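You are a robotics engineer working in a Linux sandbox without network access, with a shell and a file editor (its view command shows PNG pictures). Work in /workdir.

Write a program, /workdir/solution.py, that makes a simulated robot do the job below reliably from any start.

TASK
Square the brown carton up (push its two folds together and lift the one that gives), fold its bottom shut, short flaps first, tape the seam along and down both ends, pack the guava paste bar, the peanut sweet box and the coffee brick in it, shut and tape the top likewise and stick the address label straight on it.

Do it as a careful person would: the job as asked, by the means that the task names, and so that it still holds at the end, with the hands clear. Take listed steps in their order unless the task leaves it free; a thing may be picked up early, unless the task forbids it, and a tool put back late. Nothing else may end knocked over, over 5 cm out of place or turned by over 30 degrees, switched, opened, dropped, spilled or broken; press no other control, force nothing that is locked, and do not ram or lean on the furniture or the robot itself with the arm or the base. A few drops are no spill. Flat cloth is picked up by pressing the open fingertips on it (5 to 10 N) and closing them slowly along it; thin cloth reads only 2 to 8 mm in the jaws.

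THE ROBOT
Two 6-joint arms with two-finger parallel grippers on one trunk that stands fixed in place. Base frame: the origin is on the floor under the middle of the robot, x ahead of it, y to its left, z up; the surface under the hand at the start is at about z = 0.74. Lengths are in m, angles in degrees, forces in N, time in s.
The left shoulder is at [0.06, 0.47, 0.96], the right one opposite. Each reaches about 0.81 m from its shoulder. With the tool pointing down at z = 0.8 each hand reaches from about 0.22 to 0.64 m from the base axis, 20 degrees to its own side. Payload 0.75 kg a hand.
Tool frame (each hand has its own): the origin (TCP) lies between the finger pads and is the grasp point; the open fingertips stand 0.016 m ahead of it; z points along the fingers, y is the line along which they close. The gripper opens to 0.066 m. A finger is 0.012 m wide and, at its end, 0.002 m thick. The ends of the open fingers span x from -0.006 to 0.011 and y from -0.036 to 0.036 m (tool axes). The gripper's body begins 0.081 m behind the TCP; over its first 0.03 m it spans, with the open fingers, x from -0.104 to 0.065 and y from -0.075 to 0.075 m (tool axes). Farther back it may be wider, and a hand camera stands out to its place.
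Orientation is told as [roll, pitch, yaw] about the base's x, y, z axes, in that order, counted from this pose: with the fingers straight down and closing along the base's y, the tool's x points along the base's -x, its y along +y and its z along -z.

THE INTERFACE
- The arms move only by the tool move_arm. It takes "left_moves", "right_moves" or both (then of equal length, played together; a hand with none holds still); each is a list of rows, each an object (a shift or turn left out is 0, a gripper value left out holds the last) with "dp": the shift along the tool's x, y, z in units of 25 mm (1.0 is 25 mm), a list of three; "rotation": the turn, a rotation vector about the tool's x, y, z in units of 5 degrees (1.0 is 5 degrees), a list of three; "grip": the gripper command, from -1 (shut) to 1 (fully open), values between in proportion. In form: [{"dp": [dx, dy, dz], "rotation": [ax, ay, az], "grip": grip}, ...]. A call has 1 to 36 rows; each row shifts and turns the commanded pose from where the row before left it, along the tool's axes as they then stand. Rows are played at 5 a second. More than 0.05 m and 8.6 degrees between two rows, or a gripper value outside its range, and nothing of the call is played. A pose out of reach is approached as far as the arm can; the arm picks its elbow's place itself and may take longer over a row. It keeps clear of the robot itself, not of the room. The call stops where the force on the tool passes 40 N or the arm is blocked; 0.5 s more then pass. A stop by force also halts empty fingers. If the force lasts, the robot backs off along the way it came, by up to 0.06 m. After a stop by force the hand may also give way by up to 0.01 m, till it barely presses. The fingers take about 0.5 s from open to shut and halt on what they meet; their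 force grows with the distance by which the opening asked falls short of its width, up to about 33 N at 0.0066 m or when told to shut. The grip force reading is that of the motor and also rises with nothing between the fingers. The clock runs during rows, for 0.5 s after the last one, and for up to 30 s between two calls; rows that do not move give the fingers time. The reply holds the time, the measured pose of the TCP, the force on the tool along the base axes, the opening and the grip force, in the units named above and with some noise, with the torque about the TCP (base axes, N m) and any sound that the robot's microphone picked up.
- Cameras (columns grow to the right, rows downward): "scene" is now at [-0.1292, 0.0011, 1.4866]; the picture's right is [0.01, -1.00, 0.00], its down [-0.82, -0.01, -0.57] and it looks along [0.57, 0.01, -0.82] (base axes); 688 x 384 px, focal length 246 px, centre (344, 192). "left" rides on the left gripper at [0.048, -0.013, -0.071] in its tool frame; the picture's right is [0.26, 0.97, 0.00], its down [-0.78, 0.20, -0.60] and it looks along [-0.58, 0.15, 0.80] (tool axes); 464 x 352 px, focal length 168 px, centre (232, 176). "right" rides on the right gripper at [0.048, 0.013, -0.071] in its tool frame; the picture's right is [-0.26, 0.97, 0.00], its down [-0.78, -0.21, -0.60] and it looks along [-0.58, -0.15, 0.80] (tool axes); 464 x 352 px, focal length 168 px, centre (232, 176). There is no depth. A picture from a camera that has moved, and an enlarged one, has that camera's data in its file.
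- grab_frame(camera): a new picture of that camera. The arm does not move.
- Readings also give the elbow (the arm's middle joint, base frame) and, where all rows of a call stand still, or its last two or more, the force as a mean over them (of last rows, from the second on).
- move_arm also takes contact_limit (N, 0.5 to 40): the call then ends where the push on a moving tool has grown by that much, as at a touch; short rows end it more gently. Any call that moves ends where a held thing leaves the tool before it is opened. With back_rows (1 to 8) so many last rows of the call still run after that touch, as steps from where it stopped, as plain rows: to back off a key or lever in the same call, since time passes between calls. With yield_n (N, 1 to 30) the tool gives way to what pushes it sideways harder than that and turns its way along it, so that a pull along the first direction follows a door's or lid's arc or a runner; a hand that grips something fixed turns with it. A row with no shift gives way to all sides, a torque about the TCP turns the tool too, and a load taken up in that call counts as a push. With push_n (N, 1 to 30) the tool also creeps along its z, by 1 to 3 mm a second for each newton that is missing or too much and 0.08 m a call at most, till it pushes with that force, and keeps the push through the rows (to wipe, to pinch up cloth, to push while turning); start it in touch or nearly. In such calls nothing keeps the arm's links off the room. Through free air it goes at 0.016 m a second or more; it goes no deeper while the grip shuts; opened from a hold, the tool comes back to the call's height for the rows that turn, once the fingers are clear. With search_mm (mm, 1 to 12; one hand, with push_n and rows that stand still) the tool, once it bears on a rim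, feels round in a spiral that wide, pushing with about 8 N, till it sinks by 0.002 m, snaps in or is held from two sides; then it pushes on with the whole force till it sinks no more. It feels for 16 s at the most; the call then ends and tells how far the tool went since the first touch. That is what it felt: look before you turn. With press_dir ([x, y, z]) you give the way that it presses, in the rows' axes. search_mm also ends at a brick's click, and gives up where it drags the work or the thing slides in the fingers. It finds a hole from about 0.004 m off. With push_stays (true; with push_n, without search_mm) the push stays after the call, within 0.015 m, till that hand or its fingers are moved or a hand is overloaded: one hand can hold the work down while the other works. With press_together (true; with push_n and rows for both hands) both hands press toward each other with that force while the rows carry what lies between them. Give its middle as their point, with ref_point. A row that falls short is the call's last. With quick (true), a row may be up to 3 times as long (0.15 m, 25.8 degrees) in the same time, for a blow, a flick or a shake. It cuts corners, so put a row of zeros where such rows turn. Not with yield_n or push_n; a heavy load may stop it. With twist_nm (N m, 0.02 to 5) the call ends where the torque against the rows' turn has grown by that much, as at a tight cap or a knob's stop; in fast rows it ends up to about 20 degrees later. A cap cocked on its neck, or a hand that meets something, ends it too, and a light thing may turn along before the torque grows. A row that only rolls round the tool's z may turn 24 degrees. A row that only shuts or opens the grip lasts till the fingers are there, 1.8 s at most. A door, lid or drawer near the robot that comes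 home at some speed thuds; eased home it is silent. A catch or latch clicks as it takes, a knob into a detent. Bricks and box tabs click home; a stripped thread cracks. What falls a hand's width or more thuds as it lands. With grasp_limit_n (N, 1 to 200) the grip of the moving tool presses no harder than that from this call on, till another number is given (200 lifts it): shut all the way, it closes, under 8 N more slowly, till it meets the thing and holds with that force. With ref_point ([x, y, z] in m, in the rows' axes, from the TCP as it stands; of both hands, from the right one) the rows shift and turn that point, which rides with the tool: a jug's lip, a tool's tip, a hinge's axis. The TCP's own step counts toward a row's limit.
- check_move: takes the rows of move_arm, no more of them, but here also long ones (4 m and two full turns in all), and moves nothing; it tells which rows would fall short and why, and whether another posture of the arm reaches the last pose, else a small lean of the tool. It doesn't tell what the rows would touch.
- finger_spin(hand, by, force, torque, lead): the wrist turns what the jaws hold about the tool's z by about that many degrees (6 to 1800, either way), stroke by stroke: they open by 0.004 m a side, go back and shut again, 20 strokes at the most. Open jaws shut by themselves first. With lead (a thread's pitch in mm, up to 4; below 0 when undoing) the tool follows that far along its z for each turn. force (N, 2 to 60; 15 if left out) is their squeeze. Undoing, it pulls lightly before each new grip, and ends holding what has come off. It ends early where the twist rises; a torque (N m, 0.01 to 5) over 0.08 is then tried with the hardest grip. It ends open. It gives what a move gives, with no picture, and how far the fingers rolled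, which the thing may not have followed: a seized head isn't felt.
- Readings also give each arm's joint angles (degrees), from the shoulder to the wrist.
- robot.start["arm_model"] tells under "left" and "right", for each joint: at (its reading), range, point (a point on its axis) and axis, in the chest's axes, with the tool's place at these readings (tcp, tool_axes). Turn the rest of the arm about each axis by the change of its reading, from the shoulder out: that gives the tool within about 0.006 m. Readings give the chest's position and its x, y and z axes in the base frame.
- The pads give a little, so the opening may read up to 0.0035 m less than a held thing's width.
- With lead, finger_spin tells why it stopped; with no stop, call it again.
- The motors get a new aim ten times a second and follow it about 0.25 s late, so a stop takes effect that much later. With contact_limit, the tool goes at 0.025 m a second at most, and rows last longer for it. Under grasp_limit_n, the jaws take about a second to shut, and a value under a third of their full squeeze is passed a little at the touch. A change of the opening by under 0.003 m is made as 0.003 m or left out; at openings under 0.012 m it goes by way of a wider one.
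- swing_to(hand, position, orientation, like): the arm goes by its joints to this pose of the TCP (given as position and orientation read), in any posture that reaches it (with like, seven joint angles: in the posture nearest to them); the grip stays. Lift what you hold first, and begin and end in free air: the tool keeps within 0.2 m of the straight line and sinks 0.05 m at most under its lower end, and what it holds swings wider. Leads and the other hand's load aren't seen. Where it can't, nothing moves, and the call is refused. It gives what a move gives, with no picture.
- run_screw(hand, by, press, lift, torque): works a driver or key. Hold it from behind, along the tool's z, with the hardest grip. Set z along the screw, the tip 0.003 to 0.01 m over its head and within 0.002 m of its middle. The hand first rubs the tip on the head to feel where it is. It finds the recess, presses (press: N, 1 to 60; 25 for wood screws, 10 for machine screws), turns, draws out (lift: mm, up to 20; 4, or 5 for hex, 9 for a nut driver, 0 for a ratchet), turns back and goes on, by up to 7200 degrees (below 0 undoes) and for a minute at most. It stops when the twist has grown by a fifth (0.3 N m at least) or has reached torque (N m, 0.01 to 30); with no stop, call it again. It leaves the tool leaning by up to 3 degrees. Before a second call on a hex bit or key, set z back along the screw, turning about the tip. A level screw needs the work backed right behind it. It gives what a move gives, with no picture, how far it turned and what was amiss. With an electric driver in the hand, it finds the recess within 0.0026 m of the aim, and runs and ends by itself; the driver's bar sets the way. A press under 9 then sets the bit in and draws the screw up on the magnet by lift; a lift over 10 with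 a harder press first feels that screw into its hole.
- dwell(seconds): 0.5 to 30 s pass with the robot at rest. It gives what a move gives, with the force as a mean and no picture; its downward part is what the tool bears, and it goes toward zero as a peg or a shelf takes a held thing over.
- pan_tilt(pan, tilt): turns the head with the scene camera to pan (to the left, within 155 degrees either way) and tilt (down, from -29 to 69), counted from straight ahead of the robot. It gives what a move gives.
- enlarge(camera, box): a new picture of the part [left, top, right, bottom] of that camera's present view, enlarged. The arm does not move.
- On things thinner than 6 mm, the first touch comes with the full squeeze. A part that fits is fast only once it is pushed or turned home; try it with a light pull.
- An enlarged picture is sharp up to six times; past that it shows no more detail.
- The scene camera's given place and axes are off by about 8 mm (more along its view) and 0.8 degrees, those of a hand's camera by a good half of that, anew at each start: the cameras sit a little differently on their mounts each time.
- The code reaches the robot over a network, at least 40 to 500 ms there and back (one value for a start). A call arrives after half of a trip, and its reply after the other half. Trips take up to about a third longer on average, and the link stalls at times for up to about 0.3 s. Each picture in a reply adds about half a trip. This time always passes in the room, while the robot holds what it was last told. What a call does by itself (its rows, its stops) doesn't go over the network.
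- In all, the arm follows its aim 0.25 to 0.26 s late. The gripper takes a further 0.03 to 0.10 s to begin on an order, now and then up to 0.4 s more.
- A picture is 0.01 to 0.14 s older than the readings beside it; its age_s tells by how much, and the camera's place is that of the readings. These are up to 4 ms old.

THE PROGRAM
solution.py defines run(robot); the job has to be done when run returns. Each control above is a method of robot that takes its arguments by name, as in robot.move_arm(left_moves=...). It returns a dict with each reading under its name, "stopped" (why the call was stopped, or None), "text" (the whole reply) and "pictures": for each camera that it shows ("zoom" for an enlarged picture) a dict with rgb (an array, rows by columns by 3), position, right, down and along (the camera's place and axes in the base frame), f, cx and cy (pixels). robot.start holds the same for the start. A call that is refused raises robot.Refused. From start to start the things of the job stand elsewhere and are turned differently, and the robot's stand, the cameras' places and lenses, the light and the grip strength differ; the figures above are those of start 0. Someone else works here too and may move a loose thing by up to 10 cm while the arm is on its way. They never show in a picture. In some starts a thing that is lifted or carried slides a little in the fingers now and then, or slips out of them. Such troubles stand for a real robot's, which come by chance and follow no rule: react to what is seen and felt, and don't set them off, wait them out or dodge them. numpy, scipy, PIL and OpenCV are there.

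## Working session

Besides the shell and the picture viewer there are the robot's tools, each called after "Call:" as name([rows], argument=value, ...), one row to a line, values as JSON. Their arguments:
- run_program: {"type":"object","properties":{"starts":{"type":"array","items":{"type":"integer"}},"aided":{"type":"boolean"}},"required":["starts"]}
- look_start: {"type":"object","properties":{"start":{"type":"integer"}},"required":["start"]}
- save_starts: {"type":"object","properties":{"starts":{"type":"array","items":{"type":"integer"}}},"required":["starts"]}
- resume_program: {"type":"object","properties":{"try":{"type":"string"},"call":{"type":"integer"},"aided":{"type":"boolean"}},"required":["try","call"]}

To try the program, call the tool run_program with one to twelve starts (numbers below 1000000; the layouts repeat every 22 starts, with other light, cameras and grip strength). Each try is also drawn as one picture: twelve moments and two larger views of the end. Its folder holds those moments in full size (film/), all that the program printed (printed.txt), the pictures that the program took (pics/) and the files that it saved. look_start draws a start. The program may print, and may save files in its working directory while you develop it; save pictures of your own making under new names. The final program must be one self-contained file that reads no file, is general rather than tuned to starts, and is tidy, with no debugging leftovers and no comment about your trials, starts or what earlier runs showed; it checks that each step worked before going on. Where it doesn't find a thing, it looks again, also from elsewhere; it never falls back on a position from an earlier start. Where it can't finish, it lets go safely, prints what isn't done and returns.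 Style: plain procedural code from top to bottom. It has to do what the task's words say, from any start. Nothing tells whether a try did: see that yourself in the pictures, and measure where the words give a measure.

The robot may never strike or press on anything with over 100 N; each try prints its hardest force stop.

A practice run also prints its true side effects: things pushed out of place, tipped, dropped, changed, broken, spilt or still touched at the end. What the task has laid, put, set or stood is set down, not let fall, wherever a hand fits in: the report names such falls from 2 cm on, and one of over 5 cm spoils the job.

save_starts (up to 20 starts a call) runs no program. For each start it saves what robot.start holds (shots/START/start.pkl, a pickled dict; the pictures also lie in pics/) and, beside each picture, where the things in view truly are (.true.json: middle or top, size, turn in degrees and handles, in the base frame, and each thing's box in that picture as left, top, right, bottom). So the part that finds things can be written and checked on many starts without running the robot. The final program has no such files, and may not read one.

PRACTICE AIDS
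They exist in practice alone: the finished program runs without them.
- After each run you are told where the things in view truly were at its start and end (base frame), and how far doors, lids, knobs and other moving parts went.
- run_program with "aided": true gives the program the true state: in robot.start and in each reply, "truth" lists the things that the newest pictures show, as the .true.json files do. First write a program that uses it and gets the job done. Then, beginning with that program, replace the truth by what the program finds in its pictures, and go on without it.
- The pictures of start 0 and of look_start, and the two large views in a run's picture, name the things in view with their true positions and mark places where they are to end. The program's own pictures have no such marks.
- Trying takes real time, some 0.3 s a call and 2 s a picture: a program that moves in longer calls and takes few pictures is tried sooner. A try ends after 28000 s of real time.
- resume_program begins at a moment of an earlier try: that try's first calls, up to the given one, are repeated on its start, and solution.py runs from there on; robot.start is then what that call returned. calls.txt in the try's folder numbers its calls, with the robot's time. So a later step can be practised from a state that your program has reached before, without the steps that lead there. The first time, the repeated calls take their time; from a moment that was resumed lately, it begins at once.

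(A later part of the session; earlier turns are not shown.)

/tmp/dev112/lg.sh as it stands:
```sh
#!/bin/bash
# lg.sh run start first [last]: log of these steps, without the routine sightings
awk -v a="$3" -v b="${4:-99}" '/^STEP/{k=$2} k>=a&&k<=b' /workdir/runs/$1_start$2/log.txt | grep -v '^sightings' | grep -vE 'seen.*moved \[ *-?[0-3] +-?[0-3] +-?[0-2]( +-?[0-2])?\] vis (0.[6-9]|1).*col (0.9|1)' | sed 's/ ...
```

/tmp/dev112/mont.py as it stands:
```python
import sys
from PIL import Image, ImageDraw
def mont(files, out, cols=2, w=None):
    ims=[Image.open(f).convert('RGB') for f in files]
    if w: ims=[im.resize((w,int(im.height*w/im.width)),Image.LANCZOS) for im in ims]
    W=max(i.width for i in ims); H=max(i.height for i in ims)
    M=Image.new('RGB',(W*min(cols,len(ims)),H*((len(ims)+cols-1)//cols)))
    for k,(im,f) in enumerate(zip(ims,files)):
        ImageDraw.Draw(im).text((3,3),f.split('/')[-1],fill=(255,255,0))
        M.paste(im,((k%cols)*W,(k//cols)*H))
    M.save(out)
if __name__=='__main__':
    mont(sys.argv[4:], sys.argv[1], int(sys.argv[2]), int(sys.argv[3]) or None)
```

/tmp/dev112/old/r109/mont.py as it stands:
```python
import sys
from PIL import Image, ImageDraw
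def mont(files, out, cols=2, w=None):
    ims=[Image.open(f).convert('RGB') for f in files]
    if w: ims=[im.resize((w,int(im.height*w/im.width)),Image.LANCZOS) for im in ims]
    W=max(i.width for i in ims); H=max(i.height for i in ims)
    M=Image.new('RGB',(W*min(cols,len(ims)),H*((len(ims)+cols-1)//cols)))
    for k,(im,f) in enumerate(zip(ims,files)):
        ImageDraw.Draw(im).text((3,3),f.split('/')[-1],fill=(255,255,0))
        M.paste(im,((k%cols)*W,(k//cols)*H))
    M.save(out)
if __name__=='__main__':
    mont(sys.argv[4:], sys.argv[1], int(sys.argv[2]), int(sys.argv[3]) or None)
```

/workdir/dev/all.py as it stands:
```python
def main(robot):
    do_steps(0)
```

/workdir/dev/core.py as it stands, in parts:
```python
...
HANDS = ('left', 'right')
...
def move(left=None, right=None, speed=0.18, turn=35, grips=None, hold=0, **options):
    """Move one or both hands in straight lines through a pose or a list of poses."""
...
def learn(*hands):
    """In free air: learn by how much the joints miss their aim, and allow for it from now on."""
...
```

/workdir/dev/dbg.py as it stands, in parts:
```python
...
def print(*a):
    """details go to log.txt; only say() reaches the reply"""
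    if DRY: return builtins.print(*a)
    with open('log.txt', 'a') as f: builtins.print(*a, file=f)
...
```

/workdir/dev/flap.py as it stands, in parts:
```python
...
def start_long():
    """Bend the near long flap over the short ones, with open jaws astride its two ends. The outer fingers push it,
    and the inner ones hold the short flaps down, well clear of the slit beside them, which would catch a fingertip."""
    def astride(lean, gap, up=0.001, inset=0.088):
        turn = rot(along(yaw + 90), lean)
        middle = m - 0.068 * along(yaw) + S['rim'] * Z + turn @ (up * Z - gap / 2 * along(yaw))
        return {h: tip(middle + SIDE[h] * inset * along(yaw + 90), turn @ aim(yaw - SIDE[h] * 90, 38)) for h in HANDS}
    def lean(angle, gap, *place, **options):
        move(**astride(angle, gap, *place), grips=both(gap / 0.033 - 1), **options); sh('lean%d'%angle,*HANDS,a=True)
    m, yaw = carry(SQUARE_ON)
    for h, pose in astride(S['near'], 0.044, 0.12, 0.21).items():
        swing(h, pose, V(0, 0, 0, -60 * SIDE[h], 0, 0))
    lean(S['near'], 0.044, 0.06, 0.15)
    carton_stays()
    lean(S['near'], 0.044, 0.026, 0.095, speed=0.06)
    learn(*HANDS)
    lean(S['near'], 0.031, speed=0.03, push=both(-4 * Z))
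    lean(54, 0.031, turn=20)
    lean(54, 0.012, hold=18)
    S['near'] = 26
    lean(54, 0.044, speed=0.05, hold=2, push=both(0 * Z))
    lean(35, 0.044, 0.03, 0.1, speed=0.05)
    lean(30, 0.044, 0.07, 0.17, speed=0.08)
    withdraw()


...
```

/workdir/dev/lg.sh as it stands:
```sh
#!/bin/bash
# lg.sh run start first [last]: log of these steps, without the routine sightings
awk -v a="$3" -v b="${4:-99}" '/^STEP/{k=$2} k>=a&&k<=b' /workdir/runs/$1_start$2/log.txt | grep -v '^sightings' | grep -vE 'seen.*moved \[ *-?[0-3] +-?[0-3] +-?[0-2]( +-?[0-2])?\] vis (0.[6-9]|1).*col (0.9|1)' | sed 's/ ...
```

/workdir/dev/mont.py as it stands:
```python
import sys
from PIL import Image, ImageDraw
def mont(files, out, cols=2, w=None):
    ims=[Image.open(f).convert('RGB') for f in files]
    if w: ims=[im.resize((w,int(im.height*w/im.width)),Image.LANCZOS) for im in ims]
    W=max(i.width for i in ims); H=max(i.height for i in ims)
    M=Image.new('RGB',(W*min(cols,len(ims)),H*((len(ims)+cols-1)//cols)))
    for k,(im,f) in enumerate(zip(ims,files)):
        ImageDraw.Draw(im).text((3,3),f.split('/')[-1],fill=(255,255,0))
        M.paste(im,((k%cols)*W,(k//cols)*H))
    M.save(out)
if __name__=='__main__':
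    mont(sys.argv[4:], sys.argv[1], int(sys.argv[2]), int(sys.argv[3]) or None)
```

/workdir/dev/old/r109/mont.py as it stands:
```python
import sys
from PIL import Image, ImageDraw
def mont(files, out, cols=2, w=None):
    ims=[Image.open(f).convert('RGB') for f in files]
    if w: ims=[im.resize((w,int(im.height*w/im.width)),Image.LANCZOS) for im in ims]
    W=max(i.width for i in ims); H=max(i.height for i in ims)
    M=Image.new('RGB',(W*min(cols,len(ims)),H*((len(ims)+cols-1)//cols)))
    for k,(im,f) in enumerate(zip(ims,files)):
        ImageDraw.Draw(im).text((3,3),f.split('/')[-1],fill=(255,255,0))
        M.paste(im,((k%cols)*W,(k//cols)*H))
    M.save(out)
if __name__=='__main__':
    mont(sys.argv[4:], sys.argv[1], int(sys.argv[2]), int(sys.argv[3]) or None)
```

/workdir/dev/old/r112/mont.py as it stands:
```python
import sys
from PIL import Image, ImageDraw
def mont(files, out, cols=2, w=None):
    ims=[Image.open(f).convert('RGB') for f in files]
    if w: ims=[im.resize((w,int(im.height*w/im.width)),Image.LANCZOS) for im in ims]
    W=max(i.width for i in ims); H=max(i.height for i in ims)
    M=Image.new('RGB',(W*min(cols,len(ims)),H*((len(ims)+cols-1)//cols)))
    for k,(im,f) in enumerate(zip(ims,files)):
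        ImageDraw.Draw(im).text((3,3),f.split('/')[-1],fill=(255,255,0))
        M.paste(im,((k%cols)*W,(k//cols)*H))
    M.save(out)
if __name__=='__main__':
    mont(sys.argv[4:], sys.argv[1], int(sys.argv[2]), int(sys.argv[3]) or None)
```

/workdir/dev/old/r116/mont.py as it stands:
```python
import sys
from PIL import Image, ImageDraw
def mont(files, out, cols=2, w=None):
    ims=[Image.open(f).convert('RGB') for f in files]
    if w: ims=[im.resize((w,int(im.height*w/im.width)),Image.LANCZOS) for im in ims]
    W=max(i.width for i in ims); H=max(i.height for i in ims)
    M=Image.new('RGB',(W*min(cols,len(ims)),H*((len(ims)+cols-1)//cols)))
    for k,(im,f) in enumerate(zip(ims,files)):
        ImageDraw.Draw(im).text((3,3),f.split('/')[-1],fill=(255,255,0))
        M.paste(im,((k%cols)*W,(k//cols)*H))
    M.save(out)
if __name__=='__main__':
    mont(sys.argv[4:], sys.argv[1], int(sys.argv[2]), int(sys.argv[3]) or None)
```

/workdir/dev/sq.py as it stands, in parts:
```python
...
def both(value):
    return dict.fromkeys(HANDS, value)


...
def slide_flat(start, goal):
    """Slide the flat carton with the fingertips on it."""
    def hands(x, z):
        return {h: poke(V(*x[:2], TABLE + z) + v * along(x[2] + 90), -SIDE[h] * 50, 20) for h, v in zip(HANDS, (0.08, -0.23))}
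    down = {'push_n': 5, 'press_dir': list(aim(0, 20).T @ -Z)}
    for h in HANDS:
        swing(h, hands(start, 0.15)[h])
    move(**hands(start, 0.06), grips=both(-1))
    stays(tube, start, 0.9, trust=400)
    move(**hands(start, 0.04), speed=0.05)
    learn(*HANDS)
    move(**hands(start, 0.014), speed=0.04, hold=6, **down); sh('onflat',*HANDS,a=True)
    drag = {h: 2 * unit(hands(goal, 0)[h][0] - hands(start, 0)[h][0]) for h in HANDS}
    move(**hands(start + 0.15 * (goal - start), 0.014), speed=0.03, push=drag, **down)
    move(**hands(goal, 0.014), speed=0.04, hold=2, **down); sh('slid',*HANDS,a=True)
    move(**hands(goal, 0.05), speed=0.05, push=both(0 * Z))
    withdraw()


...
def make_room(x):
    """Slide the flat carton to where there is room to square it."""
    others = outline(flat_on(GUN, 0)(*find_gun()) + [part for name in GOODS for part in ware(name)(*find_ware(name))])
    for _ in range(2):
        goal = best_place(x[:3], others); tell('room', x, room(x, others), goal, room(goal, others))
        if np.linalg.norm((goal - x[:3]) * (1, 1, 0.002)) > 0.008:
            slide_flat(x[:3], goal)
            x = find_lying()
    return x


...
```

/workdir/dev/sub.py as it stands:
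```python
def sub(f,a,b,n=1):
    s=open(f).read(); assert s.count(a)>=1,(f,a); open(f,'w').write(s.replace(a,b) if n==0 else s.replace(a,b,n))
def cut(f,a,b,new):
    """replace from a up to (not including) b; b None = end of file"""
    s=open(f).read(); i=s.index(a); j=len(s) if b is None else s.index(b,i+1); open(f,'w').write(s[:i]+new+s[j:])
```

View /tmp/far.png

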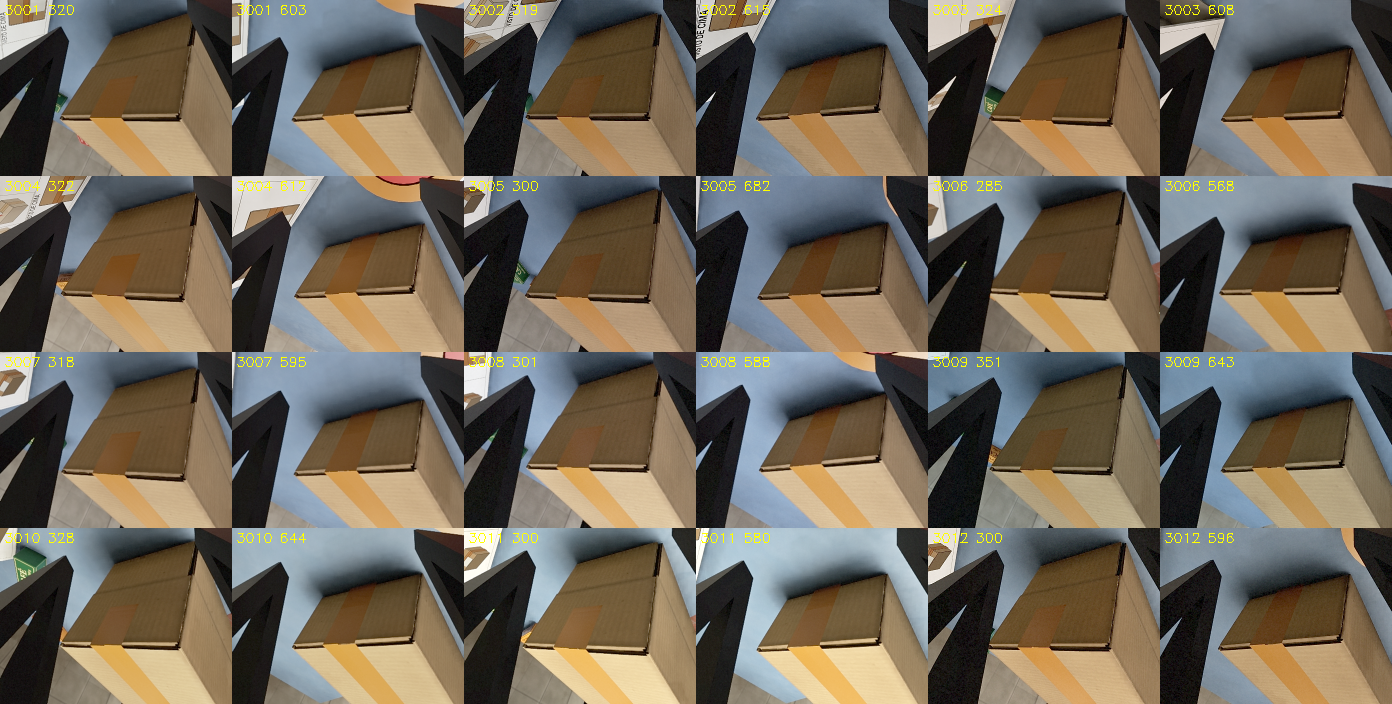

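View /tmp/end.png

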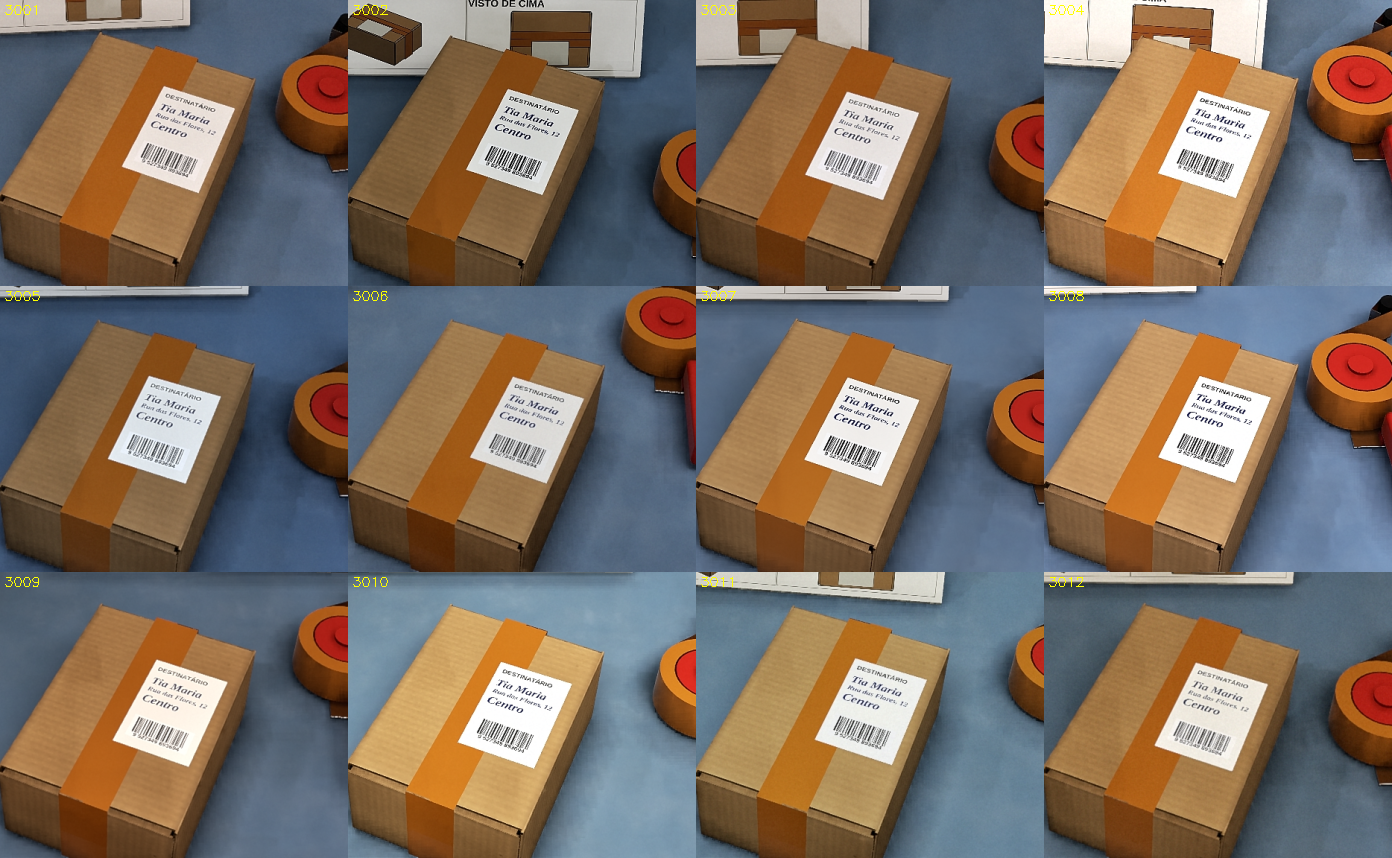

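```bash
cd /workdir/dev
grep -h "^onflat" ../runs/145_start*/log.txt ../runs/137_start*/log.txt | cut -c1-130 | head -24; echo; for s in 1001 1002 47; do W=190 ./lg.sh 145 $s 1 1 | grep -E "^ ?(squeezed|[0-9]+ [0-9]+ )" ; echo; done; grep -h -B3 -A1 "TROUBLE.*40 N" ../runs/137_start*/log.txt | cut -c1-220
```

```text
onflat 72s |l 449 182 768 lag -2,-1,1 F1,1,4 |r 405 -133 771 lag -1,-1,-3 F1,-0,4  in[398, 103, 828] -100.0 
onflat 95s |l 400 182 767 lag -3,-1,1 F2,-2,6 |r 342 -131 771 lag -0,-1,-2 F2,2,3  in[345, 105, 828] -102.0 
onflat 96s |l 500 201 767 lag -2,-1,2 F-1,2,7 |r 369 -88 772 lag -0,-2,-4 F2,3,1  in[425, 145, 828] -115.0 
onflat 124s |l 468 208 767 lag -4,-0,2 F2,-2,8 |r 404 -102 772 lag -1,-2,-4 F0,1,2  in[408, 138, 828] -102.0 
onflat 100s |l 459 192 768 lag -2,-0,1 F2,-1,4 |r 461 -123 773 lag -2,-3,-5 F1,1,6  in[409, 111, 828] -90.0 
onflat 88s |l 450 190 766 lag -2,0,3 F3,0,4 |r 455 -126 771 lag -2,-1,-2 F1,1,4  in[409, 111, 828] -90.0 
onflat 69s |l 491 148 764 lag -0,-1,4 F0,-1,5 |r 502 -170 770 lag -3,-1,-1 F-0,-0,3  in[458, 60, 828] -90.0 
onflat 84s |l 436 230 768 lag -3,-2,1 F2,0,6 |r 417 -91 772 lag -1,1,-3 F-2,-3,4  in[392, 146, 828] -94.0 
onflat 80s |l 423 117 767 lag -1,0,1 F0,-2,3 |r 503 -189 772 lag -3,-1,-4 F3,1,5  in[401, 22, 828] -76.0 
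onflat 72s |l 451 193 766 lag -3,-1,2 F1,0,4 |r 453 -126 770 lag -1,-0,-2 F0,1,4  in[408, 110, 828] -90.0 
onflat 71s |l 493 148 765 lag -2,0,4 F1,-0,5 |r 500 -168 770 lag -2,-2,-1 F1,1,3  in[458, 60, 828] -90.0 
onflat 80s |l 435 172 767 lag -1,1,1 F2,-1,3 |r 473 -142 770 lag -2,-1,-2 F1,1,4  in[409, 89, 828] -83.0 
onflat 83s |l 331 190 766 lag 1,-0,2 F-0,-1,5 |r 474 -95 770 lag -3,-0,-1 F-2,-1,6  in[328, 98, 829] -63.0 
onflat 108s |l 376 208 767 lag 1,-1,2 F0,2,4 |r 423 -108 770 lag -2,1,-2 F-2,-2,5  in[344, 122, 829] -81.0 
onflat 118s |l 457 184 768 lag -5,-2,0 F2,0,6 |r 409 -131 772 lag -1,-2,-4 F1,1,3  in[404, 105, 828] -100.0 
onflat 84s |l 500 199 766 lag -3,1,2 F1,-0,4 |r 368 -85 771 lag -1,-4,-3 F1,2,6  in[424, 143, 828] -116.0 
onflat 78s |l 457 190 768 lag -1,2,1 F0,-1,4 |r 459 -125 772 lag -1,-1,-4 F2,2,4  in[406, 110, 828] -90.0 
onflat 68s |l 454 189 769 lag -3,0,-0 F1,-1,5 |r 455 -128 771 lag -2,-1,-3 F1,2,4  in[408, 110, 828] -90.0 
onflat 84s |l 416 213 766 lag -1,0,2 F2,-2,4 |r 496 -95 771 lag -4,-0,-3 F1,1,6  in[398, 125, 828] -75.0 
onflat 149s |l 426 229 766 lag -2,0,3 F0,1,5 |r 466 -86 771 lag -4,-1,-2 F5,5,5  in[397, 145, 828] -83.0 
onflat 79s |l 423 118 767 lag -1,1,1 F1,-1,4 |r 504 -190 772 lag -4,1,-4 F3,1,5  in[401, 23, 828] -76.0 

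squeezed 121s |l 405 231 759 lag -1,-3,0 F5,18,6 |r 356 -185 767 lag -2,-5,4 F-8,-18,18 in[336, 112, 829] -102.0 
 7 418 0 5.2 [-1. -2. 0.] [-0. -4. 10.] [ 7. 17. 4.] [ -1. -12. -8.] [ 49. 22. 122. -30. 20. 159.] 18.0
 14 418 2 12.0 [ 0. -0. 0.] [ 2. -0. 11.] [ 6. 17. 4.] [ -2. -17. -5.] [ 49. 19. 121. -25. 24. 155.] 18.0
 24 418 7 20.3 [ 0. -0. 0.] [-2. 8. 11.] [-0. 15. 5.] [ -4. -18. -4.] [ 50. 17. 118. -20. 26. 134.] 14.0
 30 418 12 26.0 [-1. -6. 0.] [-2. 5. 8.] [-5. 21. 9.] [ -6. -19. -1.] [ 50. 16. 117. -15. 26. 117.] 12.2
 36 418 32 37.9 [-3. -3. -0.] [-1. -3. 2.] [-4. 17. 6.] [ -3. -10. 2.] [ 49. 15. 116. -9. 26. 101.] 10.5
 41 418 42 44.3 [-8. -9. 1.] [-3. -3. -0.] [ 1. 16. -0.] [ -4. -11. 5.] [ 48. 14. 115. -3. 26. 85.] 9.5
 46 418 51 49.5 [ -9. -13. 3.] [-4. -1. -1.] [ 2. 13. -7.] [ -6. -12. 5.] [ 47. 14. 114. 4. 26. 70.] 8.5
 51 418 78 61.8 [-1. -4. 2.] [-8. -2. -7.] [ 2. 10. -7.] [-2. -9. 5.] [ 46. 14. 112. 13. 27. 52.] 8.3
 57 418 88 67.4 [ 1. -5. 5.] [-12. 1. -8.] [-7. 14. 0.] [ -4. -12. 7.] [ 42. 14. 111. 22. 30. 33.] 8.1
 64 418 90 68.4 [ -2. -10. 9.] [-14. 5. -6.] [-5. 16. -4.] [ -6. -16. 9.] [ 40. 14. 108. 23. 32. 28.] 7.8
 72 418 91 68.9 [ -5. -15. 9.] [-16. 8. -2.] [-6. 17. -4.] [ -5. -15. 7.] [ 37. 14. 106. 25. 35. 23.] 7.5

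squeezed 157s |l 481 250 758 lag -4,-4,1 F2,22,7 |r 435 -168 768 lag -2,-5,3 F-8,-21,16 in[407, 131, 829] -100.0 
 7 420 0 3.9 [-4. -3. 1.] [ 1. -3. 12.] [ 3. 19. 8.] [ -1. -13. -8.] [ 42. 30. 106. -17. 26. 140.] 18.0
 14 420 2 11.0 [-4. -2. 1.] [ 1. -1. 12.] [ 4. 19. 7.] [ -3. -16. -5.] [ 42. 28. 104. -16. 29. 138.] 18.0
 24 420 7 19.8 [-4. -2. 1.] [-5. 8. 10.] [ 1. 15. 7.] [ -3. -18. -3.] [ 43. 26. 102. -11. 31. 118.] 14.0
 30 420 12 26.0 [ -8. -10. 1.] [-5. 4. 7.] [ 6. 17. 10.] [ -3. -14. -2.] [ 43. 25. 102. -8. 31. 104.] 12.2
 36 420 24 34.5 [-11. -12. 1.] [-5. -2. 2.] [ 6. 16. 10.] [ -4. -12. -0.] [ 43. 23. 102. -3. 31. 88.] 10.5
 41 420 52 48.0 [-3. -4. 6.] [-7. -6. -4.] [ 9. 8. -8.] [-0. -8. 3.] [ 43. 22. 101. 2. 31. 75.] 9.5
 46 420 66 55.2 [ 1. -3. 9.] [-9. -4. -7.] [ 10. 6. -10.] [ 0. -7. 3.] [ 42. 22. 101. 8. 31. 61.] 8.5
 51 420 79 61.3 [ 0. -4. 10.] [-11. -4. -9.] [ 11. 6. -11.] [ 1. -6. 3.] [ 41. 21. 101. 15. 32. 46.] 8.3
 57 420 85 64.9 [ 2. -7. 13.] [-12. 1. -6.] [ 9. 6. -14.] [ 4. -4. 6.] [ 39. 19. 102. 22. 33. 30.] 8.1
 64 420 87 65.5 [ -3. -13. 15.] [-13. 4. -5.] [ 9. 8. -16.] [ 5. -7. 6.] [ 38. 17. 104. 23. 34. 27.] 7.8
 72 420 90 67.2 [ -8. -17. 14.] [-13. 6. -5.] [ 2. 12. -5.] [ 5. -8. 7.] [ 37. 14. 106. 25. 35. 23.] 7.5

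squeezed 74s |l 448 244 758 lag -2,-3,2 F5,17,5 |r 439 -176 768 lag -2,-4,3 F-7,-21,13 in[390, 118, 829] -96.0 
 7 420 0 4.7 [-2. -3. 2.] [-0. -2. 11.] [ 3. 18. 5.] [ 2. -14. -8.] [ 40. 30. 106. -13. 24. 129.] 18.0
 14 420 2 11.4 [-2. -2. 2.] [ 2. -1. 12.] [ 5. 18. 4.] [ -0. -17. -4.] [ 40. 28. 106. -12. 28. 128.] 18.0
 24 420 6 20.2 [-1. -3. 2.] [-6. 8. 11.] [ 5. 13. 5.] [ -1. -17. -3.] [ 42. 26. 103. -7. 30. 108.] 14.0
 30 420 15 28.1 [-3. -7. 1.] [-6. 4. 7.] [ 1. 15. 5.] [ -0. -13. -1.] [ 42. 24. 103. -3. 30. 94.] 12.2
 36 420 22 34.1 [ -7. -10. 1.] [-6. 2. 4.] [ 3. 15. 7.] [ -2. -12. -0.] [ 42. 23. 103. 2. 30. 80.] 10.5
 41 420 49 47.3 [-2. -6. 4.] [-5. -4. -2.] [ 3. 10. -7.] [ 0. -8. 3.] [ 41. 22. 103. 7. 31. 67.] 9.5
 46 420 63 54.3 [-1. -7. 6.] [-7. -5. -5.] [ 1. 10. -9.] [-0. -7. 3.] [ 41. 21. 102. 12. 31. 54.] 8.5
 51 420 76 60.7 [-0. -6. 7.] [-10. -3. -7.] [ 5. 7. -11.] [ 1. -6. 3.] [ 41. 20. 102. 18. 32. 40.] 8.3
 57 420 81 63.9 [ -0. -10. 7.] [-14. 4. -5.] [-0. 11. -4.] [ 5. -4. 6.] [ 39. 19. 103. 24. 34. 26.] 8.1
 64 420 86 66.3 [ -3. -14. 12.] [-13. 5. -4.] [ 1. 11. -5.] [ 5. -6. 6.] [ 38. 16. 104. 24. 35. 25.] 7.8
 72 420 95 71.4 [ -4. -15. 12.] [-11. 3. -5.] [ 3. 11. -6.] [ 5. -6. 7.] [ 37. 14. 106. 25. 35. 23.] 7.5

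   36 421 24 35.1 [ -6.623 -10.018   2.566] [-6.373  1.86   2.881]
   41 421 32 41.3 [ -8.839 -17.512   3.724] [-8.932  2.673  0.361]
  stop: row 2 (right hand): passed its limit at 40 N 
TROUBLE #87 105s a move was cut short (stopped in row 2 (right hand): the force on the tool passed its limit at 40 N (the readings are from after the stop)) | square:894 open_up:860
at 105s |l 488 205 761 lag 0,0,0 F-2,3,0 |r 499 -147 871 lag 0,0,0 F2,-0,1  
--
   41 421 42 44.3 [-3.351 -8.598  0.483] [-5.305  0.898 -1.548]
   46 421 52 50.5 [ -5.949 -12.572   0.703] [-7.629  1.872 -3.295]
  stop: row 2 (right hand): passed its limit at 40 N 
TROUBLE #88 116s a move was cut short (stopped in row 2 (right hand): the force on the tool passed its limit at 40 N (the readings are from after the stop)) | square:894 open_up:860
at 116s |l 445 218 772 lag 0,0,0 F1,1,-1 |r 467 -120 884 lag 0,0,0 F-5,-5,0  
--
   30 419 12 27.8 [ 0.344 -6.684  1.68 ] [-7.781  3.505  1.631]
   36 419 24 35.8 [-3.261 -6.979  1.086] [-7.661  1.81  -0.382]
  stop: row 3 (right hand): passed its limit at 40 N 
TROUBLE #86 122s a move was cut short (stopped in row 3 (right hand): the force on the tool passed its limit at 40 N (the readings are from after the stop)) | square:894 open_up:860
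at 122s |l 431 238 764 lag 0,0,0 F0,1,-0 |r 487 -109 872 lag 0,0,0 F-1,-3,2  
```

```bash
cd /workdir/dev; R=/workdir/runs/151_start3005; awk '$1>=410 && $1<=500 && $4=="enlarge"' $R/calls.txt | tr '\n' ';'; echo
python3 - <<'E'
import os
R='/workdir/runs/151_start3005/'
fs=sorted(f for f in os.listdir(R+'pics') if f.endswith('.png') and not f.startswith('000'))
calls=[l.split() for l in open(R+'calls.txt') if l.split()[3] in('enlarge','grab_frame')]
print(len(fs),len(calls))
sel=[(c[0],f) for c,f in zip(calls,fs) if 410<=int(c[0])<=500]
print(sel)
from mont import mont
mont([R+'pics/'+f for _,f in sel],'/tmp/m.png',4,348)
E
```

```text
412 574.2 s enlarge;416 580.1 s enlarge;431 605.3 s enlarge;435 610.5 s enlarge;446 628.4 s enlarge;450 634.4 s enlarge;463 651.0 s enlarge;467 656.1 s enlarge;478 673.6 s enlarge;482 680.2 s enlarge;495 698.1 s enlarge;499 703.2 s enlarge;
160 160
[('410', '452_left.png'), ('412', '454_zoom.png'), ('416', '458_zoom.png'), ('431', '474_zoom.png'), ('435', '478_zoom.png'), ('446', '489_zoom.png'), ('450', '494_zoom.png'), ('463', '507_zoom.png'), ('467', '511_zoom.png'), ('478', '523_zoom.png'), ('482', '527_zoom.png'), ('495', '540_zoom.png'), ('499', '544_zoom.png')]
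```

View /tmp/m.png

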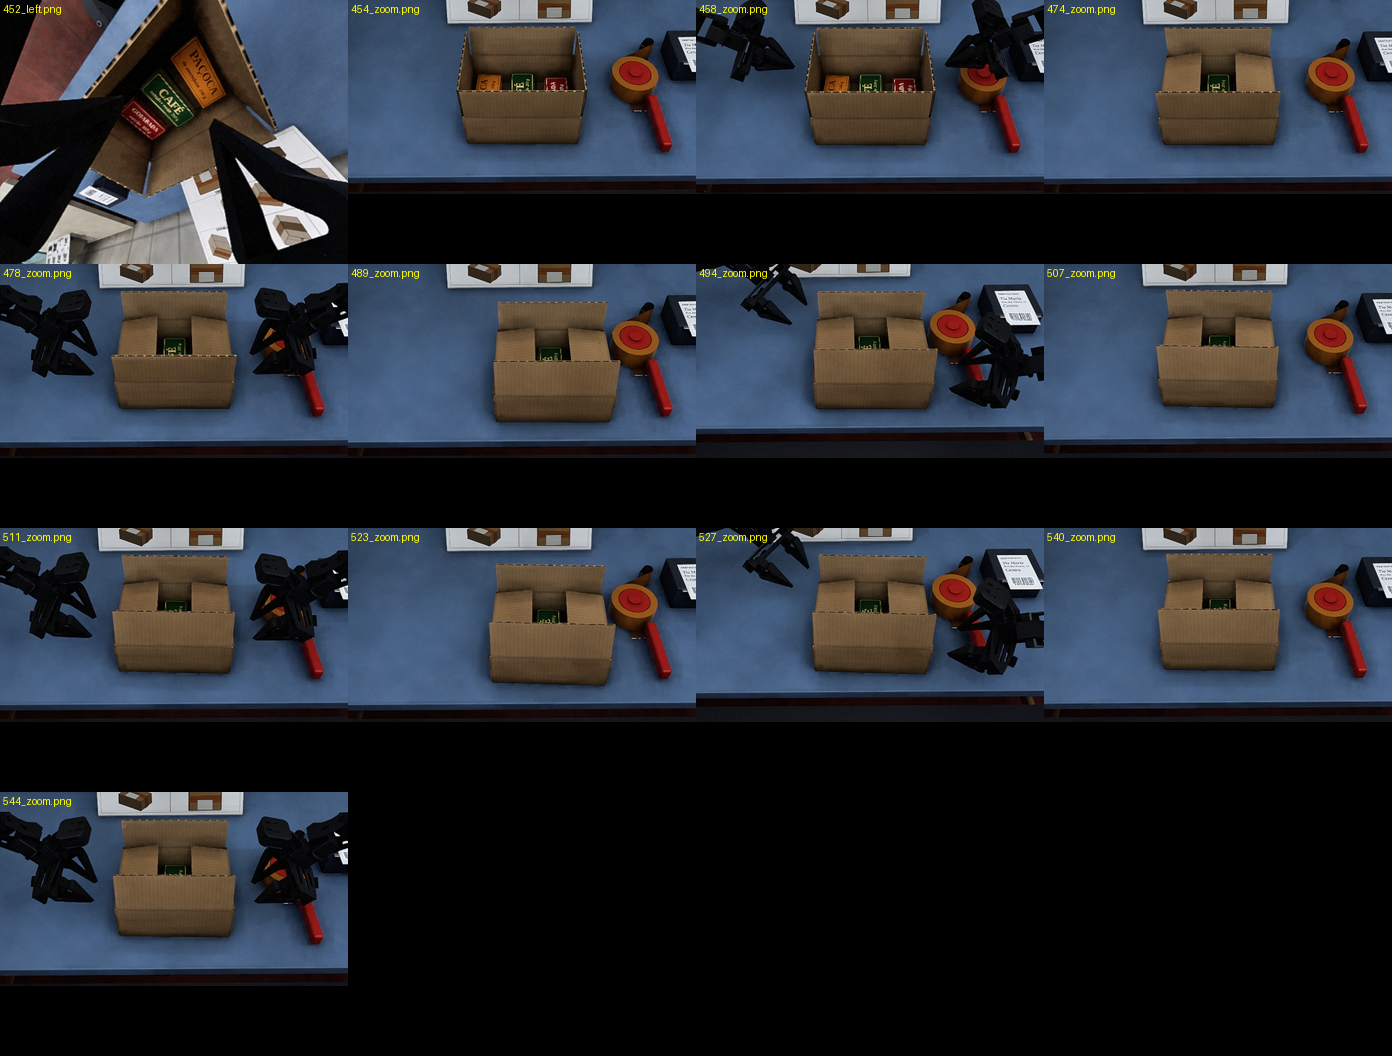

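```bash
cd /workdir/dev; grep -h -B5 -A14 "TROUBLE.*held" ../runs/145_start1004/log.txt | cut -c1-230; echo; grep -h "^lean54" ../runs/145_start*/log.txt ../runs/137_start*/log.txt | grep -E "w1[0-9]\.|w2[0-5]\." | sed -E 's/ +/ /g; s/ in\[.*//; s/(\|[lr]) [0-9-]+ [0-9-]+ [0-9-]+/\1/g' | cut -c1-140
```

```text
   seen stays brown5 scene [429  -6  -1] moved [0 0 0] vis 0.94 col 0.99 spilt 0.00
lean0 734s |l 342 100 882 lag -1,0,-1 F-4,4,1 w43.5 |r 338 -108 882 lag -1,-1,-1 F-5,-5,1 w43.8 ltf=77 rtf=77 in[421, 1, 748] -91.0 
lean0 736s |l 347 93 856 lag 0,-0,-0 F-4,5,4 w30.4 |r 343 -103 857 lag 0,0,-1 F-6,-6,7 w30.7 ltf=98 rtf=97 in[421, 1, 748] -91.0 
lean54 739s |l 361 91 863 lag 4,1,0 F-9,5,6 w30.1 |r 357 -101 863 lag 3,-1,-1 F-7,-3,5 w31.4 btf=38 ltf=96 rtf=97 in[421, 1, 748] -91.0 
  stop: row 6 (right hand): the held thing left the tool
TROUBLE #418 742s a move was cut short (stopped in row 6 (right hand): the held thing left the tool) | fold_long:1102 start_long:1076 lean:1066
at 742s |l 364 92 858 lag 0,0,0 F1,2,6 w11.5 |r 362 -102 860 lag 0,0,0 F0,-0,1 w13.4  
   seen brown5 scene [404 -63   0] moved [-25 -56   1] vis 0.96 col 0.99 spilt 0.02
   seen stays brown5 scene [404 -63   0] moved [0 0 0] vis 0.96 col 0.99 spilt 0.02
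carried 770s |l 490 126 833 lag -1,-2,-2 F-1,1,-1 |r 353 -122 832 lag -1,-1,1 F-2,-7,2 btf=16 ltf=81 rtf=81 in[419, -7, 748] -91.0 
   seen brown5 scene [428 -14  -1] moved [  8 -14  -1] vis 0.96 col 0.99 spilt 0.01
lean0 788s |l 342 147 914 lag -1,1,1 F-4,4,1 w44.2 |r 334 -171 914 lag 1,-1,0 F-4,-3,1 w44.2 btf=16 ltf=81 rtf=81 in[419, -7, 748] -91.0 
   seen stays brown5 scene [427 -14  -1] moved [-1  0  0] vis 0.96 col 0.99 spilt 0.01
lean0 791s |l 340 92 882 lag -1,1,-1 F-4,4,1 w44.2 |r 337 -117 882 lag -1,1,-1 F-4,-4,2 w44.2 btf=16 ltf=81 rtf=81 in[419, -7, 748] -91.0 
lean0 793s |l 345 85 856 lag 1,0,-0 F-6,4,4 w30.7 |r 341 -108 857 lag 1,-2,-2 F-5,-6,6 w30.7 btf=19 ltf=98 rtf=97 in[419, -7, 748] -91.0 
lean54 797s |l 365 87 864 lag -2,-2,-1 F-7,3,5 w30.7 |r 359 -109 864 lag 0,-1,-1 F-5,-1,6 w31.0 btf=41 ltf=95 rtf=97 in[419, -7, 748] -91.0 
lean54 802s |l 367 87 858 lag 2,-2,-3 F-10,7,9 w12.5 |r 360 -110 858 lag 5,-0,-3 F-8,-5,13 w11.8 btf=57 ltf=91 rtf=88 in[419, -7, 748] -91.0 
lean54 803s |l 361 87 870 lag -1,-2,-2 F10,-5,-3 w44.5 |r 355 -109 870 lag 0,-1,-2 F8,4,-2 w43.5 btf=31 ltf=94 rtf=93 in[424, -7, 748] -91.0 
lean35 805s |l 369 98 889 lag -1,-1,0 F9,-5,-4 w44.5 |r 362 -122 889 lag 1,-0,1 F8,5,-4 w43.8 btf=30 ltf=85 rtf=85 in[424, -7, 748] -91.0 
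lean30 807s |l 384 168 924 lag 2,-1,1 F8,-5,-3 w44.5 |r 378 -193 923 lag 1,0,2 F8,4,-4 w43.8 btf=30 ltf=85 rtf=85 in[424, -7, 748] -91.0 

lean54 621s |l lag 4,0,-3 F-10,7,10 w10.4 |r lag 7,-1,-0 F-8,-5,9 w10.4 btf=52 rtf=93
lean54 820s |l lag 5,1,-1 F-11,7,9 w12.2 |r lag 5,-2,-3 F-8,-5,11 w10.4 btf=50 ltf=95
lean54 774s |l lag 4,1,-3 F-10,6,9 w12.0 |r lag 6,-3,-3 F-5,-3,11 w10.8 btf=51 ltf=93 rtf=91
lean54 802s |l lag 2,-2,-3 F-10,7,9 w12.5 |r lag 5,-0,-3 F-8,-5,13 w11.8 btf=57 ltf=91 rtf=88
lean54 701s |l lag 4,2,-2 F-12,6,10 w11.2 |r lag 4,-0,-0 F-8,-5,7 w12.5 btf=48 rtf=94
lean54 585s |l lag 4,0,1 F-6,3,5 w12.1 |r lag 4,-2,-0 F-7,-4,8 w11.7 btf=48 ltf=95 rtf=93
lean54 583s |l lag 4,1,-1 F-10,4,7 w12.1 |r lag 5,-0,1 F-8,-3,5 w11.7 btf=48 ltf=94 rtf=95
lean54 639s |l lag 3,1,-1 F-7,4,8 w12.6 |r lag 6,-2,-2 F-8,-4,10 w11.6 btf=48 ltf=95 rtf=95
lean54 706s |l lag 4,4,-3 F-9,5,10 w12.6 |r lag 3,-4,-5 F-7,-4,10 w12.2 btf=51 rtf=88
lean54 565s |l lag 5,2,-0 F-10,5,7 w11.5 |r lag 5,-1,-3 F-11,-6,10 w10.2 btf=48 ltf=95 rtf=89
lean54 573s |l lag 5,-1,-1 F-10,6,7 w12.0 |r lag 5,-1,0 F-9,-5,9 w12.5 btf=48 rtf=94
lean54 700s |l lag 6,4,-1 F-9,5,9 w11.9 |r lag 7,-1,-2 F-6,-4,10 w10.9 btf=48 ltf=94 rtf=94
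lean54 593s |l lag 5,2,-1 F-11,4,7 w10.9 |r lag 4,-2,-0 F-9,-4,8 w12.2 btf=48 ltf=93 rtf=93
lean54 666s |l lag 6,1,1 F-9,4,6 w11.5 |r lag 3,-1,-2 F-6,-3,8 w12.2 btf=46 ltf=95
lean54 558s |l lag 4,0,-1 F-11,5,8 w12.5 |r lag 5,-2,-3 F-10,-5,10 w10.9 btf=48 ltf=94
lean54 639s |l lag 4,2,-3 F-12,6,9 w12.5 |r lag 4,-3,-3 F-9,-5,10 w10.4 btf=51 rtf=87
lean54 741s |l lag 4,1,-1 F-10,5,8 w12.3 |r lag 5,-1,-2 F-10,-6,11 w10.7 btf=49 ltf=93
lean54 732s |l lag 4,2,-2 F-1,3,11 w10.9 |r lag 5,-2,-2 F-9,-6,8 w11.5 btf=52 ltf=93 rtf=93
lean54 698s |l lag 4,1,-2 F-13,7,11 w10.4 |r lag 4,-2,-2 F-10,-4,9 w11.9 btf=50
lean54 673s |l lag 5,1,-3 F-7,4,10 w11.2 |r lag 6,-0,-2 F-9,-5,10 w12.3 btf=50 rtf=95
lean54 562s |l lag 6,1,0 F-11,5,7 w12.0 |r lag 5,-0,-2 F-8,-4,9 w12.0 btf=48 ltf=92 rtf=92
lean54 568s |l lag 5,2,-2 F-4,3,9 w12.2 |r lag 4,-2,-1 F-10,-6,8 w12.2 btf=49 ltf=94 rtf=93
lean54 726s |l lag 3,1,-2 F-7,4,9 w10.8 |r lag 6,-2,-2 F-6,-3,10 w10.3 btf=50 rtf=91
lean54 660s |l lag 6,2,-2 F-10,6,8 w12.4 |r lag 3,-1,-5 F-10,-6,10 w11.9 btf=48 ltf=94 rtf=89
```

```bash
cd /workdir/dev; python3 - <<'E'
from sub import *
sub('flap.py', """    lean(54, 0.012, hold=18)
""", """    for _ in range(2):
        with suppress(Trouble):  # the hold ends early if the flap shifts in the jaws, which must not leave shut
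            lean(54, 0.012, hold=18, push=both(-4 * Z))
            break
""")
sub('sq.py', """    move(**hands(start, 0.04), speed=0.05)
    learn(*HANDS)
    move(**hands(start, 0.014), speed=0.04, hold=6, **down)""", """    move(**hands(start, 0.024), speed=0.04, hold=1)
    learn(*HANDS)
    move(**hands(start, 0.022), hold=10, **down)""")
sub('sq.py', "(goal - start), 0.014), speed=0.03", "(goal - start), 0.022), speed=0.03")
sub('sq.py', "move(**hands(goal, 0.014), speed=0.04, hold=2, **down)", "move(**hands(goal, 0.022), speed=0.04, hold=2, **down)")
sub('sq.py', "move(**hands(goal, 0.05), speed=0.05, push=both(0 * Z))", "move(**hands(goal, 0.058), speed=0.05, push=both(0 * Z))")
E
sed -n '/^def slide_flat/,/^def stop_pose/p' sq.py; ./mk.sh all.py
```

```text
def slide_flat(start, goal):
    """Slide the flat carton with the fingertips on it."""
    def hands(x, z):
        return {h: poke(V(*x[:2], TABLE + z) + v * along(x[2] + 90), -SIDE[h] * 50, 20) for h, v in zip(HANDS, (0.08, -0.23))}
    down = {'push_n': 5, 'press_dir': list(aim(0, 20).T @ -Z)}
    for h in HANDS:
        swing(h, hands(start, 0.15)[h])
    move(**hands(start, 0.06), grips=both(-1))
    stays(tube, start, 0.9, trust=400)
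    move(**hands(start, 0.024), speed=0.04, hold=1)
    learn(*HANDS)
    move(**hands(start, 0.022), hold=10, **down); sh('onflat',*HANDS,a=True)
    drag = {h: 2 * unit(hands(goal, 0)[h][0] - hands(start, 0)[h][0]) for h in HANDS}
    move(**hands(start + 0.15 * (goal - start), 0.022), speed=0.03, push=drag, **down)
    move(**hands(goal, 0.022), speed=0.04, hold=2, **down); sh('slid',*HANDS,a=True)
    move(**hands(goal, 0.058), speed=0.05, push=both(0 * Z))
    withdraw()


def stop_pose(c, yaw, tilt, out=0.0, up=0.0):
```

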